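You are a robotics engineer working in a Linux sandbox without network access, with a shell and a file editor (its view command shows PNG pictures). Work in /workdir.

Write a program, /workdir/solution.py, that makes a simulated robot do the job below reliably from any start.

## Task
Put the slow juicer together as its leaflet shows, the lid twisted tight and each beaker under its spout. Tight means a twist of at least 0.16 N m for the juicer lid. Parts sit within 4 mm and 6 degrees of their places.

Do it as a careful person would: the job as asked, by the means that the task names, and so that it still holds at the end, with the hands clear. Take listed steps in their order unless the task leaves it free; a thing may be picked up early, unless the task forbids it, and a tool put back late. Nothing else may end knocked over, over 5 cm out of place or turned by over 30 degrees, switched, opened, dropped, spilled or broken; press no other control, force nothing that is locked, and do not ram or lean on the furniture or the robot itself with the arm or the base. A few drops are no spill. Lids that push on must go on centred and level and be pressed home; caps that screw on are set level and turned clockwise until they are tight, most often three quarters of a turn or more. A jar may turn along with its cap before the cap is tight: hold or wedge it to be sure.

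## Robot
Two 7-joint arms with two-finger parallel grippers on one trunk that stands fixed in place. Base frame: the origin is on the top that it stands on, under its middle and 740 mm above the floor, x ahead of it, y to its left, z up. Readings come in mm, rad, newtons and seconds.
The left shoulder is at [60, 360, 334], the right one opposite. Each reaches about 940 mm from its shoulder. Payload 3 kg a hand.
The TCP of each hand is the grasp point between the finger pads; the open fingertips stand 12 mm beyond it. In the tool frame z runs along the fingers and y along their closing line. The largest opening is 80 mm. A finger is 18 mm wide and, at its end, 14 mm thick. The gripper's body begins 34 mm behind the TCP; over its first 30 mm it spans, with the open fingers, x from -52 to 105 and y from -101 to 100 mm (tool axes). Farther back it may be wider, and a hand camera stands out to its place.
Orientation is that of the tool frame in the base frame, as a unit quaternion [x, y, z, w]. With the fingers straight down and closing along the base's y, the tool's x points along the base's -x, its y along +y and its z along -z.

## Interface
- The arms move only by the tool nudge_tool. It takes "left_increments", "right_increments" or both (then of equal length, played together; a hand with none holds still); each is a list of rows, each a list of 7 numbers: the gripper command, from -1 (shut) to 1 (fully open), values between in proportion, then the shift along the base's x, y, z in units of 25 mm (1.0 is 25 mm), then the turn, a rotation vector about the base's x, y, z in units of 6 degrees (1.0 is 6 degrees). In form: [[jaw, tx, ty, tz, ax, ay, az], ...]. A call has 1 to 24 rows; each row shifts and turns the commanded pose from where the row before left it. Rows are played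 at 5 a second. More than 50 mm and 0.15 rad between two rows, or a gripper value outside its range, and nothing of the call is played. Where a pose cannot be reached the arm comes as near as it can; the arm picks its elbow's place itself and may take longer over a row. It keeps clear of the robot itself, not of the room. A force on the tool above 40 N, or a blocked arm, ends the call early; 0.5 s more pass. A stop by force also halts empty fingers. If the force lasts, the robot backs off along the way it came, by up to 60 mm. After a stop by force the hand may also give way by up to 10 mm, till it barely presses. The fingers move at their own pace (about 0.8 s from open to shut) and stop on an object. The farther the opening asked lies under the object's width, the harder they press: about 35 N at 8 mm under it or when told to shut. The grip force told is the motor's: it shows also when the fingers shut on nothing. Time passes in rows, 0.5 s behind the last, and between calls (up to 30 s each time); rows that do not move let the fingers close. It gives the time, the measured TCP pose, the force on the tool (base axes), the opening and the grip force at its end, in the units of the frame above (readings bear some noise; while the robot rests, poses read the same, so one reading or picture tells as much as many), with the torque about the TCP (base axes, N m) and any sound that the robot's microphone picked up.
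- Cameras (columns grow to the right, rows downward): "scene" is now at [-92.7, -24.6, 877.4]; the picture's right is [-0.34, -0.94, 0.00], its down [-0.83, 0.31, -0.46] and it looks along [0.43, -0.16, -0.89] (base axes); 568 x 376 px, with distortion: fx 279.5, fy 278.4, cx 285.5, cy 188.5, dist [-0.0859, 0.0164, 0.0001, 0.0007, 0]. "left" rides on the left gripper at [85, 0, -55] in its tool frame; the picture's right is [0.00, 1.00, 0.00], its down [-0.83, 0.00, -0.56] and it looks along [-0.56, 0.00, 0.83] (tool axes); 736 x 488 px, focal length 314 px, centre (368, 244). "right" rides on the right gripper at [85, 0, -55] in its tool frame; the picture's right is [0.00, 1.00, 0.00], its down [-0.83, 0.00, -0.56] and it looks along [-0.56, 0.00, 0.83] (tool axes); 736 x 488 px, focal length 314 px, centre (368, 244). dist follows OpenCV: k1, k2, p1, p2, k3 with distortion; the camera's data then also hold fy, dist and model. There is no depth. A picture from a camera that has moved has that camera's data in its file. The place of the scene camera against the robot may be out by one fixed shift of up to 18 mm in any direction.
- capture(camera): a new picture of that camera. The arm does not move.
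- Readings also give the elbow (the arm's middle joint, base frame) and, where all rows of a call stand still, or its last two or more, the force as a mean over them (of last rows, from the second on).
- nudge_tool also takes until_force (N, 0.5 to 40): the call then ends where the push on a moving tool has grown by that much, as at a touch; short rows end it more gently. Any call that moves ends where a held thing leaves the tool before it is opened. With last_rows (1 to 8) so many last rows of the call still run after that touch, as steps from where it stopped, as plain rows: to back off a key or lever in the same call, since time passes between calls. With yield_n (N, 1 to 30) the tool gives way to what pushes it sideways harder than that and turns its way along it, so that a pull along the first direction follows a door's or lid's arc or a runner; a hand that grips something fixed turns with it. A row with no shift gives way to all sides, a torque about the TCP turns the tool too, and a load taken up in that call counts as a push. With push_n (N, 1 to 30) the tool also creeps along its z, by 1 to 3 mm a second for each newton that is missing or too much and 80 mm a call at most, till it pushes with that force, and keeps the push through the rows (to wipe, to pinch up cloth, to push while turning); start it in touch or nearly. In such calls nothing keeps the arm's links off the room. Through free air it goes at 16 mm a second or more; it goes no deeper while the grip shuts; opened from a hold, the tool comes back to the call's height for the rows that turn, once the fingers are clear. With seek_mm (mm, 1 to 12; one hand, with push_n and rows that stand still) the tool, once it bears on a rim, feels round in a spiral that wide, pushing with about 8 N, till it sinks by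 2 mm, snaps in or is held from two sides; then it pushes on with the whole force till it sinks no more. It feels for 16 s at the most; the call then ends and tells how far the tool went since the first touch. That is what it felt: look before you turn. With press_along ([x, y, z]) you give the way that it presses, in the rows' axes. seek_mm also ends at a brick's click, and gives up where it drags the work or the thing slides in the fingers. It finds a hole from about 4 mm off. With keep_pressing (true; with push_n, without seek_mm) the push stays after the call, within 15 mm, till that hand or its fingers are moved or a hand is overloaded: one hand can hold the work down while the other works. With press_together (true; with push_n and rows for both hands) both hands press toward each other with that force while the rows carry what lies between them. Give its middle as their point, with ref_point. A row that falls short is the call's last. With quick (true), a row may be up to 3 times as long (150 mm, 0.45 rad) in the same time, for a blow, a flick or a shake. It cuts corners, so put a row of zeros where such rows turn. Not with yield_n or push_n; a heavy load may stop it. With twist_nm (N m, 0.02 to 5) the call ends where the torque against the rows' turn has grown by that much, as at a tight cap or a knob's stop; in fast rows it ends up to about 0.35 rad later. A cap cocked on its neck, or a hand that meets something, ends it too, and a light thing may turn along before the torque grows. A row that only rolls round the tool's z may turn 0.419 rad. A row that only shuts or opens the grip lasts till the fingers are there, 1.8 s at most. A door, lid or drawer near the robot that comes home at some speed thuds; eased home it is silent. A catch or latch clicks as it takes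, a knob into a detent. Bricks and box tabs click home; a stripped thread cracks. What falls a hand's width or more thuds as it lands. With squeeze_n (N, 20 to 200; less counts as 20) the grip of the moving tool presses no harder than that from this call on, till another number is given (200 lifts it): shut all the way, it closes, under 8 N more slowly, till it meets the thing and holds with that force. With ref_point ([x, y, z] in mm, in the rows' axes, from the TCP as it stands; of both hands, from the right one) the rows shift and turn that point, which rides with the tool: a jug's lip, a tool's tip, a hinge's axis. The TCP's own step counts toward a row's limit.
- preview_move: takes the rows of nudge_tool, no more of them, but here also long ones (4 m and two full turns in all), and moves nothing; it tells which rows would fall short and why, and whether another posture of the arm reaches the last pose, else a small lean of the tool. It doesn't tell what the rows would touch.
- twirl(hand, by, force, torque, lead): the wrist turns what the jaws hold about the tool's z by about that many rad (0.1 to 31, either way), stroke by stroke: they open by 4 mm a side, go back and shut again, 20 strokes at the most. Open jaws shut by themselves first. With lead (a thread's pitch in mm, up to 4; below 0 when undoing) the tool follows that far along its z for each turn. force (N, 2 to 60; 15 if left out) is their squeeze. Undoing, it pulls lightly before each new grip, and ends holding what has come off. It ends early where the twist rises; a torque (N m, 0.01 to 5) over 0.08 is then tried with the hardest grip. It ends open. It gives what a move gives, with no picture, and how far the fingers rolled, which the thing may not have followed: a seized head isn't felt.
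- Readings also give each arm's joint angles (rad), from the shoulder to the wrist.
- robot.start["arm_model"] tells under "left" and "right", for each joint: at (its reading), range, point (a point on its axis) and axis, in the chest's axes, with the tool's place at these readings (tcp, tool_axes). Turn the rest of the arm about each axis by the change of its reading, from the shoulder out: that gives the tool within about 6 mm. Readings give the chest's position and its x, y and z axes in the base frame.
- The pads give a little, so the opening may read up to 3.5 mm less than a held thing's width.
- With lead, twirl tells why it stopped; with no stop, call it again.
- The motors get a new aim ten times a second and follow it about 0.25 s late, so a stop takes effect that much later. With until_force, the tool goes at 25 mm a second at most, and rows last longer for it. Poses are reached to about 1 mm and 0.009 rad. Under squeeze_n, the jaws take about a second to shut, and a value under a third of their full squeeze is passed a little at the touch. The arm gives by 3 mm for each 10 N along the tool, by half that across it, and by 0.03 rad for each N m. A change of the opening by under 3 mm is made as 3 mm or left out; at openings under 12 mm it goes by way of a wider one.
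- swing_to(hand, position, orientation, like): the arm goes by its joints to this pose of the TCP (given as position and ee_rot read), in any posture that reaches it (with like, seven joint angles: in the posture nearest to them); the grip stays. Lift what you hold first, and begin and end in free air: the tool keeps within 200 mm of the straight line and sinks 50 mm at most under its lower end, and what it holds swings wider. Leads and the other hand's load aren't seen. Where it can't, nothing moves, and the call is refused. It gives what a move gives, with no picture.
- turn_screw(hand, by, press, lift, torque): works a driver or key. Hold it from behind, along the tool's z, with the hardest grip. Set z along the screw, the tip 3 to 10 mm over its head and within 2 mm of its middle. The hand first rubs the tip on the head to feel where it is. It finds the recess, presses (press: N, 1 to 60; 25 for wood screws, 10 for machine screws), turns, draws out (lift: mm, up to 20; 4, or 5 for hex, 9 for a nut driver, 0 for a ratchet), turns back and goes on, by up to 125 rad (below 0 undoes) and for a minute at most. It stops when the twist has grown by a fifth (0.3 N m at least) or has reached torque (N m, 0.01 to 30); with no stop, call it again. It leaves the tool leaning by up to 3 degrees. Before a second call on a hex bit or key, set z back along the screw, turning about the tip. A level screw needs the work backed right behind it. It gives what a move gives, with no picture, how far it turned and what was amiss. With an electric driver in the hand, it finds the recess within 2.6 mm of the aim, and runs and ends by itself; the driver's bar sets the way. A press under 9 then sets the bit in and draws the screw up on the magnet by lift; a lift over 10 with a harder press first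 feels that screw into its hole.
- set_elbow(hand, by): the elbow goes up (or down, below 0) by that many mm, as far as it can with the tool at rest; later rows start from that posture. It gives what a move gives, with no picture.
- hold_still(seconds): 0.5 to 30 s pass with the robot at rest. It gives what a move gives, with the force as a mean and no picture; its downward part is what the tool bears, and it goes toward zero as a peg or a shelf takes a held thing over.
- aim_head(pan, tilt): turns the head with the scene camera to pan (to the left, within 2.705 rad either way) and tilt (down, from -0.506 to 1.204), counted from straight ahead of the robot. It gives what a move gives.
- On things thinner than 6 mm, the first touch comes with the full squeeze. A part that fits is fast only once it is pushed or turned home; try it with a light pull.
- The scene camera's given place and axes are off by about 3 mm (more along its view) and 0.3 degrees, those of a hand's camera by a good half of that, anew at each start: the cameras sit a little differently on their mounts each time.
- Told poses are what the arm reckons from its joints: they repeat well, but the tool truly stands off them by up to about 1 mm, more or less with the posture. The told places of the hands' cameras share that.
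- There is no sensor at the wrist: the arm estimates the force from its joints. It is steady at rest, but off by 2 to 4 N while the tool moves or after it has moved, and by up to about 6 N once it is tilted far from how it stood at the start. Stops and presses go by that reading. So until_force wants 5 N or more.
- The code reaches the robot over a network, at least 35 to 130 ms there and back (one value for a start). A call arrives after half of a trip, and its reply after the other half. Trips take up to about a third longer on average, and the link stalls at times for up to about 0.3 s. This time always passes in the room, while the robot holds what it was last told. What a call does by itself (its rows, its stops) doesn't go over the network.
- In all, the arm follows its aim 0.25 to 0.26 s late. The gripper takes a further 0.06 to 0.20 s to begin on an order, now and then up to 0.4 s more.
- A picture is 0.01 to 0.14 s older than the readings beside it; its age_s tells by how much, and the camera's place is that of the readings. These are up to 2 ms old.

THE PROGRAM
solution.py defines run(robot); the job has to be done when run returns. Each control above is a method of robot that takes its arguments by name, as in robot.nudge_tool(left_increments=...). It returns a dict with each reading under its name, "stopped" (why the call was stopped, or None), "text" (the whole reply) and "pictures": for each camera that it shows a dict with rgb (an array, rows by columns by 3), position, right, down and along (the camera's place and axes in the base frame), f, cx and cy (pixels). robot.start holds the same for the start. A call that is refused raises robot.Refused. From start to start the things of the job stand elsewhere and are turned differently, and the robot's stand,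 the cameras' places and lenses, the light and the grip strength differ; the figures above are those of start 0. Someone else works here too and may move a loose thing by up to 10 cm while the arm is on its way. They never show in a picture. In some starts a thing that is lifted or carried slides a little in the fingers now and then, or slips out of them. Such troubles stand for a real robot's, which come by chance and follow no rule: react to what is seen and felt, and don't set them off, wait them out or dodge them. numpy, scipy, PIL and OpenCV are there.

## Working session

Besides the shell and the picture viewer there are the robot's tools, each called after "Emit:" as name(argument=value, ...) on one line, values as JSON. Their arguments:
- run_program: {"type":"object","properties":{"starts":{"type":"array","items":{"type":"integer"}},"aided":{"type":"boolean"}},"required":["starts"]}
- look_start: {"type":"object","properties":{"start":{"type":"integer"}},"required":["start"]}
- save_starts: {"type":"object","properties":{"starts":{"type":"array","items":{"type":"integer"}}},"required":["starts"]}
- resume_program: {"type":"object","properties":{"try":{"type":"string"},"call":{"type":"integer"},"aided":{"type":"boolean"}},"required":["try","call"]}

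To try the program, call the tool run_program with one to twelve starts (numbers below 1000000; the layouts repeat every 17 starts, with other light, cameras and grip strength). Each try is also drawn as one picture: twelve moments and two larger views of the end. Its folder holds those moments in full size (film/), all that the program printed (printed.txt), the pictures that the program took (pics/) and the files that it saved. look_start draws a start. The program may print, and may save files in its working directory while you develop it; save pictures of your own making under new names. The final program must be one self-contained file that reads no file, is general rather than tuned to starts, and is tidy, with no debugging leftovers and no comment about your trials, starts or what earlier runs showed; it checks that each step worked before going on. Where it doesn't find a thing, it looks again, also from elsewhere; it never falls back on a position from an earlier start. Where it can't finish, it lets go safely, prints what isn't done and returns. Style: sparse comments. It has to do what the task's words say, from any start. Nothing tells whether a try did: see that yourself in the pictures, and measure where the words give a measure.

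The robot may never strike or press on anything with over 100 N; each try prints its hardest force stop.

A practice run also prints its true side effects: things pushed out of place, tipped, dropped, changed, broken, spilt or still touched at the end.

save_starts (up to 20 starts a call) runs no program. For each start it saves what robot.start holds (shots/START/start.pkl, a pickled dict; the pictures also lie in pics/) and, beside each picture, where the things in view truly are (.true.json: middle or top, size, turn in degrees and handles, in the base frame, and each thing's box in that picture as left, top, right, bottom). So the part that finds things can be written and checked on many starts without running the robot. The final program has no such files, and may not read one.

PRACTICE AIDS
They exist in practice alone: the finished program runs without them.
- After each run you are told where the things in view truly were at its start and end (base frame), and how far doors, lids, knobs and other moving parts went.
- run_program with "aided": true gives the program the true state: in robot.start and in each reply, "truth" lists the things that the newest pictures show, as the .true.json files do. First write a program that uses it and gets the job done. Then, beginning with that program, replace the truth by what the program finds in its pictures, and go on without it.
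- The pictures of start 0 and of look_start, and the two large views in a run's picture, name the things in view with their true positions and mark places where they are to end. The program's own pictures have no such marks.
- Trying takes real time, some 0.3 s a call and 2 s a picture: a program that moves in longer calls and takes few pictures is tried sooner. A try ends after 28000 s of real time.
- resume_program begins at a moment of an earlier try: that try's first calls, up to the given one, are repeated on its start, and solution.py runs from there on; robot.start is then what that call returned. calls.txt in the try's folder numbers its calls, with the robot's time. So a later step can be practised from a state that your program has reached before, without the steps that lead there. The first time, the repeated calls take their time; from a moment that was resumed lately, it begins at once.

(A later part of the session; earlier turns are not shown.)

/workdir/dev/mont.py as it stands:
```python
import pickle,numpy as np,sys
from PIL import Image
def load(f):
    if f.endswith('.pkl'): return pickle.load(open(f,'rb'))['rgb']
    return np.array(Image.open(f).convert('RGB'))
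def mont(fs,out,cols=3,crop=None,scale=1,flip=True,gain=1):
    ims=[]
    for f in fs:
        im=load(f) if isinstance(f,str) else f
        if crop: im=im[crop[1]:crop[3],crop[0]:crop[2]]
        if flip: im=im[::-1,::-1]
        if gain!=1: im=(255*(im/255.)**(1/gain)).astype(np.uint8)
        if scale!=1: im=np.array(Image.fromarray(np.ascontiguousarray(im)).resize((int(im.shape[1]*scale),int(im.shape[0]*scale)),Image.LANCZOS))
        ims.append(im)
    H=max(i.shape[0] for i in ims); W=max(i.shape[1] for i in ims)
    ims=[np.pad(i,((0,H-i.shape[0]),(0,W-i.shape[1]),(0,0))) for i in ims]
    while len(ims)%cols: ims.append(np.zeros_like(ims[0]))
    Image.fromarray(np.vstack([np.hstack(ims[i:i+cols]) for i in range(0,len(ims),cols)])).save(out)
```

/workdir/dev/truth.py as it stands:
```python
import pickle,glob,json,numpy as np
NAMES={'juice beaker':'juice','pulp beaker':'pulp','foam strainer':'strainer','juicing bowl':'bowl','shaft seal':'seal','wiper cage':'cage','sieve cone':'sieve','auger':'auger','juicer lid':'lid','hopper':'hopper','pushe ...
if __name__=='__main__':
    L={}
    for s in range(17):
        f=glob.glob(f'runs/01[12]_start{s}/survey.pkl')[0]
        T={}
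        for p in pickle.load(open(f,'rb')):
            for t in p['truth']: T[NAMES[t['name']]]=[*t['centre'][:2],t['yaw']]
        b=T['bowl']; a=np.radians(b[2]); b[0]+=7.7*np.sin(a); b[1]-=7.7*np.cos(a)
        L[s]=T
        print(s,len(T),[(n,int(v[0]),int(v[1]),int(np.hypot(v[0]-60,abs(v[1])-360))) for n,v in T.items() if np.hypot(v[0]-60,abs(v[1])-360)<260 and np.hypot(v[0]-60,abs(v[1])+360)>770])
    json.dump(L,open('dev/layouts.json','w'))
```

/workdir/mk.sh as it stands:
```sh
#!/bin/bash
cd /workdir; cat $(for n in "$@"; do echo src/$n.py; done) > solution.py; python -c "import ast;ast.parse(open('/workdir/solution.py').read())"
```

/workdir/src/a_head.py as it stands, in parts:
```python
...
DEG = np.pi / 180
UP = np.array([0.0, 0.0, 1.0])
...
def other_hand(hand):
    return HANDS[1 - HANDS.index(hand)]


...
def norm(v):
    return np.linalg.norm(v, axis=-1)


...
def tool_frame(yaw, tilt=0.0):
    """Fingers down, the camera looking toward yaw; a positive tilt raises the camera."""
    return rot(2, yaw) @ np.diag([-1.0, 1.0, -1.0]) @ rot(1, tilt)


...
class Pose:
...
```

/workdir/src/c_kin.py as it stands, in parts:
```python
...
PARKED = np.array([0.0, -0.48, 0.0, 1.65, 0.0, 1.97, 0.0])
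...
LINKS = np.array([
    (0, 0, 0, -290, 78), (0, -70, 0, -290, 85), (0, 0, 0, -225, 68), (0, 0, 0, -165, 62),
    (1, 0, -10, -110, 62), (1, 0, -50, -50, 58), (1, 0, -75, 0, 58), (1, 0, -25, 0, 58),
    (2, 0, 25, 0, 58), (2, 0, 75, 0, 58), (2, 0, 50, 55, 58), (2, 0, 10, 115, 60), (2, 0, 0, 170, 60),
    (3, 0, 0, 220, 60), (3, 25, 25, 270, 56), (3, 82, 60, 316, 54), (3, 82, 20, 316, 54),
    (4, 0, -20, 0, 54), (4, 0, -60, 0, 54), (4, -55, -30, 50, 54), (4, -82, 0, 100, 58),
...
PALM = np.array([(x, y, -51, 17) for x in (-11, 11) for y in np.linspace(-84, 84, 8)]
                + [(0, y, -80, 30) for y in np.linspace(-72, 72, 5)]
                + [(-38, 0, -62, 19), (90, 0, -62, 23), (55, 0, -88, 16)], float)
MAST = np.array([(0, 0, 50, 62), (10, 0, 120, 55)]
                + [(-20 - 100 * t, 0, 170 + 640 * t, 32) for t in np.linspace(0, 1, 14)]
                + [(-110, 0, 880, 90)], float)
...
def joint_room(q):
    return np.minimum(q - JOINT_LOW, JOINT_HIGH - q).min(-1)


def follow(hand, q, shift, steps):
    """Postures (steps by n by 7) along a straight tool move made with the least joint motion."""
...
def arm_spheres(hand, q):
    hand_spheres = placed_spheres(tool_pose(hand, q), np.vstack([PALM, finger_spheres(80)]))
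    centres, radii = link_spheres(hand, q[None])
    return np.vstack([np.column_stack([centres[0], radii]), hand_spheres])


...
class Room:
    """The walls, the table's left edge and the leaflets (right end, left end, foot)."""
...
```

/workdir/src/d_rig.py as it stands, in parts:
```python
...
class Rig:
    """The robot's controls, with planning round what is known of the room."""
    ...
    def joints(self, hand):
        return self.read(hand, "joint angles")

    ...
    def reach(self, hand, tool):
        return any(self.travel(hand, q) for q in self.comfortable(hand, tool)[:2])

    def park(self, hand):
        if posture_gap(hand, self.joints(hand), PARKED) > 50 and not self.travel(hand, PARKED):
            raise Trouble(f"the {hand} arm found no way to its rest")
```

```bash
cd /workdir && cat > solution.py <<'E'
def run(robot):
    print(robot.start['text'][:1500])
    rows=[[0.28,0,0,-0.3,0,0,0]]*6
    r=robot.preview_move(left_increments=rows); print('PREVIEW',r['text'],[k for k in r])
    r=robot.nudge_tool(left_increments=rows,until_force=6); print(r['text'])
E
```

```text
(no output)
```

Emit:
resume_program(try="025_start9", call=220, aided=true)

```text
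start 9: the program ran to its end; ended at 382 s after 2 calls; force stops 0; side effects: none; picture: runs/026_start9/film.png
truly, at the start (base frame, mm): juicer base middle [372.0, 15.0, 67.0], turned -90.0 degrees; juice beaker middle [453.0, 451.0, 38.0], turned -166.0 degrees; foam strainer middle [252.0, 244.0, 12.0], turned -64.0 degrees; pulp beaker middle [298.0, 500.0, 40.0], turned 53.0 degrees; shaft seal middle [191.0, 65.0, 5.0], turned 130.0 degrees; wiper cage middle [285.0, 364.0, 29.0], turned -80.0 degrees; pusher middle [334.0, -416.0, 41.0], turned 32.0 degrees; sieve cone middle [175.0, -60.0, 35.0], turned -168.0 degrees; auger middle [183.0, -276.0, 37.0], turned 20.0 degrees; juicing bowl middle [457.0, 280.0, 25.0], turned -90.0 degrees; hopper middle [277.0, -259.0, 18.0], turned 2.0 degrees; juicer lid middle [600.0, -23.0, 46.0], turned 73.0 degrees; juicer leaflet middle [636.0, 285.0, 133.0], turned -90.0 degrees
truly, at the end (base frame, mm): juicer base middle [372.0, 15.0, 67.0], turned -90.0 degrees; juice beaker middle [372.0, -88.0, 45.0], turned -47.0 degrees; foam strainer middle [371.0, -89.0, 79.0], turned -49.0 degrees; pulp beaker middle [372.0, 118.0, 47.0], turned 112.0 degrees; shaft seal middle [372.0, 15.0, 109.0], turned -110.0 degrees; wiper cage middle [372.0, 15.0, 133.0], turned 90.0 degrees; pusher middle [334.0, -416.0, 41.0], turned 32.0 degrees; sieve cone middle [371.0, 15.0, 139.0], turned -106.0 degrees; auger middle [183.0, -276.0, 37.0], turned 20.0 degrees; juicing bowl middle [379.0, 14.0, 125.0], turned -89.0 degrees; hopper middle [277.0, -259.0, 18.0], turned 2.0 degrees; juicer lid middle [600.0, -23.0, 46.0], turned 73.0 degrees
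taken
PREVIEW left hand would fall short: row 2, 3, 4, 5, 6 (row 2: the arm would meet the robot's body; short by 5.0 mm and 0.0 rad; no clear posture reaches the last pose from here; it does with the tool turned by [-0.262, 0.0, 0.0] rad about the base axes) ['stopped', 'text', 'left hand would fall short', 'truth', 'pictures']
time: 382.1
left_position: [183.7, -276.5, 108.1]
left_ee_rot: [1.0, -0.001, -0.002, 0.0]
left_force: [-1.0, -2.6, 2.2]
left_torque: [0.29, -0.08, 0.11]
left_opening: 51.2
left_grasp_force: 0.0
left_joint angles: [0.677, 0.798, 0.792, 1.787, -0.721, 0.876, -1.337]
left_elbow: [231.1, 147.1, 513.2]
left hand out of reach, approached as far as the arm can: row 2 (row 2: the arm would meet the robot's body; short by 5.0 mm and 0.0 rad)
right_position: [396.9, -359.9, 671.5]
right_ee_rot: [0.001, 1.0, 0.001, -0.001]
right_force: [1.4, 0.5, 1.9]
right_torque: [0.03, -0.01, -0.11]
right_opening: 60.1
right_grasp_force: 0.0
right_joint angles: [0.01, -0.476, -0.007, 1.646, -0.002, 1.974, 0.005]
right_elbow: [-11.9, -361.1, 652.9]
left joints allow a turn about the tool's z of: [0.0, -0.873]
chest position: [0.1, 0.1, 334.1]
chest axes: [[1.0, 0.0, 0.0], [0.0, 1.0, 0.0], [0.0, 0.0, 1.0]]
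head pan, tilt: [0.007, 1.068]
```

```bash
cd /workdir && cat > src/x_probe.py <<'E'

import re, json
def run(robot):
    rig = Rig(robot, []); rig.room = Room(735, -640, 580, ((75, 495, 530),))
    for h in ('left', 'right'): rig.park(h)
    out = []
    for hand, base in (('left', np.array([60, -360, 0.])), ('right', np.array([60, -360, 0.])), ('right', np.array([0, 0, 0.]))):
        rig.park(other_hand(hand))
        for ang in ((20, 60) if hand == 'left' else (-20, 30, 75) if base[1] else (0, -45)):
            d = np.array([np.cos(ang * DEG), np.sin(ang * DEG), 0])
            for yaw in range(0, 360, 45):
                tool = Pose(base + 290 * d + 200 * UP, tool_frame(yaw * DEG))
                try:
                    if not rig.reach(hand, tool): continue
                except Trouble as e: print(e); continue
                for z in (20, 75, 150):
                    rows = [[1, 0, 0, (z - 200) / 25, 0, 0, 0]] + [[1, *(-d * 10 / 25), 0, 0, 0]] * 23
                    r = robot.preview_move(**{hand + '_increments': [[float(v) for v in row] for row in rows]})
                    out.append(dict(hand=hand, base=base.tolist(), ang=ang, yaw=yaw, z=z, q=rig.joints(hand).tolist(), text=r['text']))
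    json.dump(out, open('probe.json', 'w'))
E
./mk.sh a_head dbg b_parts c_kin d_rig e_plan f_see x_probe
```

```text
(no output)
```

Emit:
run_program(starts=[9], aided=true)

```text
start 9: the program ran to its end; ended at 183 s after 193 calls; force stops 0; side effects: none; picture: runs/027_start9/film.png
truly, at the start (base frame, mm): juicer base middle [372.0, 15.0, 67.0], turned -90.0 degrees; juice beaker middle [453.0, 451.0, 38.0], turned -166.0 degrees; foam strainer middle [252.0, 244.0, 12.0], turned -64.0 degrees; pulp beaker middle [298.0, 500.0, 40.0], turned 53.0 degrees; shaft seal middle [191.0, 65.0, 5.0], turned 130.0 degrees; wiper cage middle [285.0, 364.0, 29.0], turned -80.0 degrees; pusher middle [334.0, -416.0, 41.0], turned 32.0 degrees; sieve cone middle [175.0, -60.0, 35.0], turned -168.0 degrees; auger middle [183.0, -276.0, 37.0], turned 20.0 degrees; juicing bowl middle [457.0, 280.0, 25.0], turned -90.0 degrees; hopper middle [277.0, -259.0, 18.0], turned 2.0 degrees; juicer lid middle [600.0, -23.0, 46.0], turned 73.0 degrees; juicer leaflet middle [636.0, 285.0, 133.0], turned -90.0 degrees
truly, at the end (base frame, mm): juicer base middle [372.0, 15.0, 67.0], turned -90.0 degrees; juice beaker middle [453.0, 451.0, 38.0], turned -166.0 degrees; foam strainer middle [252.0, 244.0, 12.0], turned -64.0 degrees; pulp beaker middle [298.0, 500.0, 40.0], turned 53.0 degrees; shaft seal middle [191.0, 65.0, 5.0], turned 130.0 degrees; wiper cage middle [285.0, 364.0, 29.0], turned -80.0 degrees; pusher middle [334.0, -416.0, 41.0], turned 32.0 degrees; sieve cone middle [175.0, -60.0, 35.0], turned -168.0 degrees; auger middle [183.0, -276.0, 37.0], turned 20.0 degrees; juicing bowl middle [457.0, 280.0, 25.0], turned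 -90.0 degrees; hopper middle [277.0, -259.0, 18.0], turned 2.0 degrees; juicer lid middle [600.0, -23.0, 46.0], turned 73.0 degrees
a swing of the right arm stopped (right hand): the arm was blocked (forearm on something outside); the commanded pose is now the measured one
a swing of the right arm stopped (right hand): the arm was blocked (forearm on something outside); the commanded pose is now the measured one
a swing of the right arm stopped (right hand): the arm was blocked (forearm on something outside); the commanded pose is now the measured one
a swing of the right arm stopped (right hand): the arm was blocked (forearm on something outside); the commanded pose is now the measured one
a swing of the right arm stopped (right hand): the arm was blocked (forearm on something outside); the commanded pose is now the measured one
```

```bash
cd /workdir && cat > dev/p1.py <<'E'
import sys; sys.path.insert(0,'/workdir/dev')
from lib import *
import re
D=json.load(open('runs/027_start9/probe.json'))
for d in D:
    m=re.search(r'fall short: row (\d+).*?\(row \d+: (.*?); short by ([\d.]+) mm and ([\d.]+)',d['text'])
    if not m: print(d['hand'],d['base'][:2],d['ang'],d['yaw'],d['z'],'ok',d['text'][:80]); continue
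    row=int(m[1]); short=float(m[3]); r=290-10*(row-1)+short
    dd=np.array([np.cos(d['ang']*DEG),np.sin(d['ang']*DEG),0]); h=d['hand']
    q=np.array(d['q'])[None]
    q=follow(h,q,(d['z']-200)*UP,10)[-1]
    if row>1: q=follow(h,q,-dd*(290-r),20)[-1]
    if joint_room(q)[0]<-.5: print(h,d['base'][:2],d['ang'],d['yaw'],d['z'],'r',r,m[2],'nofollow'); continue
    S=arm_spheres(h,q[0]); link=np.r_[LINKS[:,0],np.full(len(PALM),8),np.full(8,9)]
    O=arm_spheres(other_hand(h),PARKED); own=S[link<=2]
    def g(F,mask):
        G=norm(S[mask,None,:3]-F[None,:,:3])-S[mask,None,3]-F[None,:,3]; i,j=np.unravel_index(G.argmin(),G.shape); return '%5.0f l%d-%d'%(G.min(),link[mask][i],j)
    print(h,d['base'][:2],d['ang'],d['yaw'],d['z'],'r %.0f'%r,m[2][:45],'| other',g(O,link>=2),'mast',g(MAST,link>=2),'own',g(own,link>=5),'jr %.2f'%joint_room(q)[0])
E
python3 dev/p1.py
```

```text
left [60.0, -360.0] 20 0 20 r 207 the arm would meet the robot's body | other    31 l8-0 mast   148 l3-8 own   214 l5-12 jr 0.54
left [60.0, -360.0] 20 0 75 r 207 the arm would meet the robot's body | other    38 l5-9 mast   155 l3-8 own   211 l5-12 jr 0.56
left [60.0, -360.0] 20 0 150 r 159 the arm would meet the other arm | other    -9 l5-9 mast   144 l3-9 own   212 l5-12 jr 0.51
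left [60.0, -360.0] 20 45 20 r 199 the arm would meet the robot's body | other    29 l8-0 mast    83 l3-8 own   213 l5-12 jr -0.03
left [60.0, -360.0] 20 45 75 r 200 the arm would meet the other arm | other    10 l5-9 mast    93 l3-9 own   211 l5-12 jr -0.03
left [60.0, -360.0] 20 45 150 r 217 the arm would meet the other arm | other    14 l5-9 mast   109 l3-9 own   210 l5-12 jr 0.00
left [60.0, -360.0] 20 90 20 r 202 the arm would meet the robot's body | other    29 l8-0 mast   174 l5-1 own   215 l5-12 jr 0.60
left [60.0, -360.0] 20 90 75 r 202 the arm would meet the robot's body | other    37 l8-2 mast   188 l5-5 own   212 l5-12 jr 0.58
left [60.0, -360.0] 20 90 150 r 179 the arm would meet the other arm | other    18 l5-9 mast   178 l5-7 own   212 l5-12 jr 0.57
left [60.0, -360.0] 20 135 20 r 196 the arm would meet the robot's body | other    26 l8-0 mast   161 l3-8 own   214 l5-12 jr 0.80
left [60.0, -360.0] 20 135 75 r 196 the arm would meet the robot's body | other    35 l8-2 mast   168 l3-8 own   212 l5-12 jr 0.91
left [60.0, -360.0] 20 135 150 r 157 the arm would meet the other arm | other    -5 l5-9 mast   159 l3-9 own   212 l5-12 jr 1.02
left [60.0, -360.0] 20 180 20 r 157 the arm would meet the robot's body | other    31 l8-0 mast   125 l3-8 own   215 l5-12 jr 0.82
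left [60.0, -360.0] 20 180 75 r 165 the arm would meet the other arm | other     7 l5-9 mast   138 l3-8 own   212 l5-12 jr 0.93
left [60.0, -360.0] 20 180 150 r 140 the arm would meet the other arm | other   -23 l5-9 mast   137 l3-9 own   213 l5-12 jr 1.05
left [60.0, -360.0] 20 225 20 r 157 the arm would meet the robot's body | other    33 l8-0 mast   144 l3-8 own   215 l5-12 jr 0.79
left [60.0, -360.0] 20 225 75 r 157 the arm would meet the other arm | other     9 l5-9 mast   153 l3-8 own   213 l5-12 jr 0.90
left [60.0, -360.0] 20 225 150 r 140 the arm would meet the other arm | other   -16 l5-9 mast   153 l5-7 own   213 l5-12 jr 1.02
left [60.0, -360.0] 20 270 20 r 201 the arm would meet the robot's body | other    28 l8-0 mast   143 l3-8 own   213 l5-12 jr 0.84
left [60.0, -360.0] 20 270 75 r 201 the arm would meet the robot's body | other    33 l5-9 mast   151 l3-8 own   211 l5-12 jr 0.94
left [60.0, -360.0] 20 270 150 r 170 the arm would meet the other arm | other    -2 l5-9 mast   146 l3-9 own   211 l5-12 jr 1.06
left [60.0, -360.0] 20 315 20 r 196 the arm would meet the robot's body | other    26 l8-0 mast   166 l3-8 own   214 l5-12 jr 0.80
left [60.0, -360.0] 20 315 75 r 196 the arm would meet the robot's body | other    34 l8-2 mast   173 l3-8 own   212 l5-12 jr 0.90
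left [60.0, -360.0] 20 315 150 r 160 the arm would meet the other arm | other    -1 l5-9 mast   164 l5-7 own   212 l5-12 jr 1.01
left [60.0, -360.0] 60 0 20 r 193 the arm would meet the robot's body | other    28 l8-0 mast    64 l5-1 own   180 l5-12 jr 0.14
left [60.0, -360.0] 60 0 75 r 193 the arm would meet the robot's body | other    30 l6-9 mast    82 l5-4 own   176 l5-12 jr 0.21
left [60.0, -360.0] 60 0 150 r 170 the arm would meet the other arm | other     8 l6-9 mast    87 l5-6 own   180 l5-12 jr 0.28
left [60.0, -360.0] 60 45 20 r 215 the arm would meet the robot's body | other    35 l8-0 mast   -40 l4-8 own   177 l5-12 jr 0.44
left [60.0, -360.0] 60 45 75 r 211 the arm would meet the robot's body | other    21 l5-9 mast   -30 l4-9 own   173 l5-12 jr 0.48
left [60.0, -360.0] 60 45 150 r 180 the arm would meet the other arm | other     4 l5-9 mast   -20 l4-10 own   179 l5-12 jr 0.35
left [60.0, -360.0] 60 90 20 r 195 the arm would meet the robot's body | other    30 l8-0 mast    60 l5-1 own   178 l5-12 jr 0.76
left [60.0, -360.0] 60 90 75 r 195 the arm would meet the robot's body | other    32 l6-9 mast    77 l5-4 own   174 l5-12 jr 0.70
left [60.0, -360.0] 60 90 150 r 170 the arm would meet the other arm | other     8 l7-9 mast    80 l5-6 own   179 l5-12 jr 0.64
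left [60.0, -360.0] 60 135 20 r 205 the arm would meet the robot's body | other    29 l8-0 mast    65 l5-1 own   178 l5-12 jr 0.93
left [60.0, -360.0] 60 135 75 r 205 the arm would meet the robot's body | other    38 l8-2 mast    85 l5-4 own   174 l5-12 jr 0.88
left [60.0, -360.0] 60 135 150 r 170 the arm would meet the other arm | other    -8 l7-9 mast    90 l5-6 own   181 l5-12 jr 0.96
left [60.0, -360.0] 60 180 20 r 194 the arm would meet the robot's body | other    29 l8-0 mast    63 l5-1 own   180 l5-12 jr 0.94
left [60.0, -360.0] 60 180 75 r 194 the arm would meet the robot's body | other    31 l6-9 mast    82 l5-4 own   175 l5-12 jr 0.90
left [60.0, -360.0] 60 180 150 r 170 the arm would meet the other arm | other     8 l6-9 mast    85 l5-6 own   180 l5-12 jr 0.94
left [60.0, -360.0] 60 225 20 r 160 the arm would meet the robot's body | other    17 l6-9 mast    74 l5-1 own   189 l5-12 jr 0.92
left [60.0, -360.0] 60 225 75 r 165 the arm would meet the other arm | other     2 l6-9 mast    89 l5-4 own   184 l5-12 jr 0.99
left [60.0, -360.0] 60 225 150 r 170 the arm would meet the other arm | other     7 l6-9 mast    91 l5-6 own   181 l5-12 jr 0.96
left [60.0, -360.0] 60 270 20 r 158 the arm would meet the robot's body | other    16 l6-9 mast    71 l5-1 own   189 l5-12 jr 0.94
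left [60.0, -360.0] 60 270 75 r 165 the arm would meet the other arm | other     2 l6-9 mast    85 l5-4 own   183 l5-12 jr 0.98
left [60.0, -360.0] 60 270 150 r 170 the arm would meet the other arm | other     7 l6-9 mast    85 l5-6 own   180 l5-12 jr 0.94
left [60.0, -360.0] 60 315 20 r 204 the arm would meet the robot's body | other    29 l8-0 mast    56 l5-1 own   174 l5-12 jr 0.88
left [60.0, -360.0] 60 315 75 r 204 the arm would meet the robot's body | other    37 l8-2 mast    65 l5-5 own   170 l5-12 jr 0.84
left [60.0, -360.0] 60 315 150 r 170 the arm would meet the other arm | other    -7 l7-9 mast    69 l5-7 own   178 l5-12 jr 0.93
right [60.0, -360.0] -20 135 20 r 301 joint 1, 3, 7 at its end (1 is at the shoulde | other   454 l2-9 mast   215 l2-5 own    94 l5-12 jr -0.09
right [60.0, -360.0] -20 135 75 r 248 joint 4, 7 at its end (1 is at the shoulder) | other   464 l2-9 mast   212 l2-5 own    -7 l5-6 jr -0.07
right [60.0, -360.0] -20 135 150 r 258 joint 2, 4 at its end (1 is at the shoulder) | other   457 l2-9 mast   210 l2-5 own    18 l5-6 jr -0.07
right [60.0, -360.0] -20 225 20 r 196.0 the arm would meet the robot's body nofollow
right [60.0, -360.0] -20 225 75 r 248 joint 4 at its end (1 is at the shoulder) | other   463 l3-15 mast   245 l3-10 own    24 l6-9 jr -0.07
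right [60.0, -360.0] -20 225 150 r 258 joint 2, 4 at its end (1 is at the shoulder) | other   337 l3-15 mast    86 l3-10 own    36 l6-9 jr -0.07
right [60.0, -360.0] -20 270 20 r 196 the arm would meet the robot's body | other   484 l3-24 mast   286 l2-8 own    23 l8-0 jr 0.10
right [60.0, -360.0] -20 270 75 r 248 joint 4 at its end (1 is at the shoulder) | other   444 l3-15 mast   231 l3-10 own    23 l6-9 jr -0.05
right [60.0, -360.0] -20 270 150 r 258 joint 2, 4 at its end (1 is at the shoulder) | other   320 l3-15 mast    73 l3-9 own    34 l6-9 jr -0.06
right [60.0, -360.0] 30 0 20 r 196 the arm would meet the robot's body | other   454 l2-9 mast   204 l8-0 own    31 l8-0 jr -0.30
right [60.0, -360.0] 30 0 75 r 248 joint 4 at its end (1 is at the shoulder) | other   346 l5-9 mast   182 l5-1 own    24 l6-9 jr -0.07
right [60.0, -360.0] 30 0 150 r 258 joint 2, 4 at its end (1 is at the shoulder) | other   345 l5-9 mast   150 l4-10 own    36 l6-9 jr -0.07
right [60.0, -360.0] 30 45 20 r 211 the arm would meet the robot's body | other   377 l5-9 mast   185 l6-1 own    31 l8-0 jr -0.20
right [60.0, -360.0] 30 45 75 r 248 joint 4 at its end (1 is at the shoulder) | other   342 l5-9 mast   172 l3-11 own    23 l6-9 jr -0.06
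right [60.0, -360.0] 30 45 150 r 258 joint 2, 4 at its end (1 is at the shoulder) | other   340 l5-9 mast   138 l4-10 own    34 l6-9 jr -0.06
right [60.0, -360.0] 30 90 20 r 194 the arm would meet the robot's body | other   454 l2-9 mast   212 l8-0 own    29 l8-0 jr 0.14
right [60.0, -360.0] 30 90 75 r 248 joint 4 at its end (1 is at the shoulder) | other   347 l5-9 mast   182 l5-1 own    26 l6-9 jr -0.07
right [60.0, -360.0] 30 90 150 r 258 joint 2, 4 at its end (1 is at the shoulder) | other   348 l5-9 mast   158 l4-10 own    37 l6-9 jr -0.07
right [60.0, -360.0] 30 135 20 r 204 the arm would meet the robot's body | other   361 l5-9 mast   162 l3-10 own    28 l8-0 jr 0.01
right [60.0, -360.0] 30 135 75 r 248 joint 4 at its end (1 is at the shoulder) | other   341 l5-9 mast   173 l3-11 own    23 l6-9 jr -0.06
right [60.0, -360.0] 30 135 150 r 258 joint 2, 4 at its end (1 is at the shoulder) | other   339 l5-9 mast   137 l4-10 own    34 l6-9 jr -0.06
right [60.0, -360.0] 30 180 20 r 291 joint 3, 7 at its end (1 is at the shoulder) | other   452 l8-0 mast   210 l2-5 own    71 l5-4 jr 0.20
right [60.0, -360.0] 30 180 75 r 248 joint 4 at its end (1 is at the shoulder) | other   347 l5-9 mast   181 l5-1 own    25 l6-9 jr -0.07
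right [60.0, -360.0] 30 180 150 r 258 joint 2, 4 at its end (1 is at the shoulder) | other   347 l5-9 mast   157 l4-10 own    37 l6-9 jr -0.07
right [60.0, -360.0] 30 270 20 r 195 the arm would meet the robot's body | other   337 l5-9 mast   112 l3-10 own    29 l8-0 jr 0.06
right [60.0, -360.0] 30 270 75 r 248 joint 4 at its end (1 is at the shoulder) | other   332 l5-9 mast   142 l3-11 own    26 l6-9 jr -0.03
right [60.0, -360.0] 30 270 150 r 258 joint 2, 4 at its end (1 is at the shoulder) | other   331 l5-9 mast   115 l4-9 own    33 l6-9 jr -0.05
right [60.0, -360.0] 30 315 20 r 205.0 the arm would meet the robot's body nofollow
right [60.0, -360.0] 30 315 75 r 248 joint 4 at its end (1 is at the shoulder) | other   343 l5-9 mast   175 l3-11 own    24 l6-9 jr -0.06
right [60.0, -360.0] 30 315 150 r 258 joint 2, 4 at its end (1 is at the shoulder) | other   341 l5-9 mast   140 l4-10 own    35 l6-9 jr -0.06
right [60.0, -360.0] 75 0 20 r 341 joint 4 at its end (1 is at the shoulder) | other   206 l5-9 mast   -19 l5-3 own    97 l5-12 jr 0.10
right [60.0, -360.0] 75 0 75 r 248 joint 4 at its end (1 is at the shoulder) | other   288 l5-9 mast    30 l5-4 own    23 l6-9 jr -0.05
right [60.0, -360.0] 75 0 150 r 258 joint 2, 4 at its end (1 is at the shoulder) | other   259 l8-9 mast    39 l5-6 own    33 l6-9 jr -0.06
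right [60.0, -360.0] 75 45 20 r 312 the arm would meet the robot's body | other   273 l6-9 mast    -3 l8-1 own    58 l5-10 jr 0.23
right [60.0, -360.0] 75 45 75 r 248 joint 4 at its end (1 is at the shoulder) | other   299 l5-9 mast    10 l8-1 own    23 l6-9 jr -0.07
right [60.0, -360.0] 75 45 150 r 258 joint 2, 4 at its end (1 is at the shoulder) | other   273 l8-9 mast    39 l8-1 own    35 l6-9 jr -0.07
right [60.0, -360.0] 75 90 20 r 341 joint 4 at its end (1 is at the shoulder) | other   207 l5-9 mast   -18 l5-3 own    96 l5-12 jr -0.06
right [60.0, -360.0] 75 90 75 r 248 joint 4 at its end (1 is at the shoulder) | other   291 l5-9 mast    33 l5-4 own    23 l6-9 jr -0.05
right [60.0, -360.0] 75 90 150 r 258 joint 2, 4 at its end (1 is at the shoulder) | other   289 l5-9 mast    42 l5-6 own    34 l6-9 jr -0.06
right [60.0, -360.0] 75 135 20 r 324 the arm would meet the robot's body | other   274 l6-9 mast    44 l8-1 own    67 l5-4 jr 0.19
right [60.0, -360.0] 75 135 75 r 248 joint 4 at its end (1 is at the shoulder) | other   299 l5-9 mast    42 l5-4 own    26 l6-9 jr -0.07
right [60.0, -360.0] 75 135 150 r 258 joint 2, 4 at its end (1 is at the shoulder) | other   287 l7-9 mast    48 l5-6 own    37 l6-9 jr -0.07
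right [60.0, -360.0] 75 180 20 r 324 the arm would meet the robot's body | other   206 l5-9 mast   -16 l5-3 own    98 l5-12 jr 0.23
right [60.0, -360.0] 75 180 75 r 248 joint 4 at its end (1 is at the shoulder) | other   278 l5-9 mast    23 l5-4 own    26 l6-9 jr -0.03
right [60.0, -360.0] 75 180 150 r 258 joint 2, 4 at its end (1 is at the shoulder) | other   259 l8-9 mast    36 l5-6 own    32 l6-9 jr -0.05
right [60.0, -360.0] 75 225 20 r 324 the arm would meet the robot's body | other   273 l6-9 mast    -4 l8-1 own    72 l5-4 jr 0.21
right [60.0, -360.0] 75 225 75 r 248 joint 4 at its end (1 is at the shoulder) | other   301 l7-9 mast    10 l8-1 own    25 l6-9 jr -0.07
right [60.0, -360.0] 75 225 150 r 258 joint 2, 4 at its end (1 is at the shoulder) | other   272 l8-9 mast    40 l8-1 own    36 l6-9 jr -0.07
right [60.0, -360.0] 75 270 20 r 341 joint 4 at its end (1 is at the shoulder) | other   259 l8-0 mast     9 l8-0 own    23 l5-9 jr 0.21
right [60.0, -360.0] 75 270 75 r 289 the arm would meet the robot's body | other   266 l8-9 mast     9 l8-1 own   -21 l5-9 jr 0.12
right [60.0, -360.0] 75 270 150 r 279 the arm would meet the robot's body | other   237 l8-9 mast    48 l8-1 own   -20 l5-9 jr 0.04
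right [60.0, -360.0] 75 315 20 r 324.0 the arm would meet the robot's body nofollow
right [60.0, -360.0] 75 315 75 r 248 joint 4 at its end (1 is at the shoulder) | other   300 l5-9 mast    -0 l8-1 own    25 l6-9 jr -0.07
right [60.0, -360.0] 75 315 150 r 258 joint 2, 4 at its end (1 is at the shoulder) | other   273 l8-9 mast    38 l8-1 own    37 l6-9 jr -0.07
right [0.0, 0.0] 0 0 20 r 144 the arm would meet the robot's body | other   192 l8-0 mast   -22 l8-0 own   112 l5-12 jr 0.13
right [0.0, 0.0] 0 0 75 r 119 the arm would meet the robot's body | other   183 l7-9 mast   -52 l8-1 own    89 l5-9 jr 0.23
right [0.0, 0.0] 0 0 150 r 106 the arm would meet the robot's body | other   152 l7-9 mast   -16 l5-6 own    95 l5-12 jr 0.21
right [0.0, 0.0] 0 45 20 r 91 the arm would meet the robot's body | other   190 l6-9 mast   -24 l7-1 own   105 l5-12 jr 0.28
right [0.0, 0.0] 0 45 75 ok every row is in reach
right [0.0, 0.0] 0 45 150 ok every row is in reach
right [0.0, 0.0] 0 90 20 r 136 the arm would meet the robot's body | other   198 l6-9 mast   -27 l8-1 own   104 l5-12 jr 0.27
right [0.0, 0.0] 0 90 75 r 116 the arm would meet the robot's body | other   186 l6-9 mast   -46 l8-1 own    96 l5-12 jr 0.21
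right [0.0, 0.0] 0 90 150 r 100 the arm would meet the robot's body | other   183 l6-9 mast   -11 l9-1 own    93 l5-12 jr 0.20
right [0.0, 0.0] 0 135 20 r 91 the arm would meet the robot's body | other   189 l6-9 mast   -24 l7-1 own   105 l5-12 jr 0.28
right [0.0, 0.0] 0 135 75 ok every row is in reach
right [0.0, 0.0] 0 135 150 ok every row is in reach
right [0.0, 0.0] 0 180 20 r 86 the arm would meet the robot's body | other   182 l8-0 mast   -24 l8-0 own   102 l5-12 jr 0.26
right [0.0, 0.0] 0 180 75 r 67 the arm would meet the robot's body | other   176 l7-9 mast   -49 l8-1 own    94 l5-12 jr 0.20
right [0.0, 0.0] 0 180 150 ok every row is in reach
right [0.0, 0.0] 0 225 20 r 91 the arm would meet the robot's body | other   190 l6-9 mast   -24 l7-1 own   106 l5-12 jr 0.29
right [0.0, 0.0] 0 225 75 ok every row is in reach
right [0.0, 0.0] 0 225 150 ok every row is in reach
right [0.0, 0.0] 0 270 20 r 135 the arm would meet the robot's body | other   182 l8-0 mast   -28 l8-1 own    80 l5-9 jr 0.42
right [0.0, 0.0] 0 270 75 r 116 the arm would meet the robot's body | other   186 l6-9 mast   -47 l8-1 own    48 l5-9 jr 0.33
right [0.0, 0.0] 0 270 150 r 100 the arm would meet the robot's body | other   152 l8-9 mast   -11 l9-1 own    51 l5-9 jr 0.27
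right [0.0, 0.0] 0 315 20 r 116.0 the arm would meet the robot's body nofollow
right [0.0, 0.0] 0 315 75 r 99 the arm would meet the robot's body | other   184 l6-9 mast   -20 l8-1 own    95 l5-12 jr -0.37
right [0.0, 0.0] 0 315 150 r 88 the arm would meet the robot's body | other   172 l7-9 mast   -12 l5-6 own    93 l5-12 jr 0.03
```

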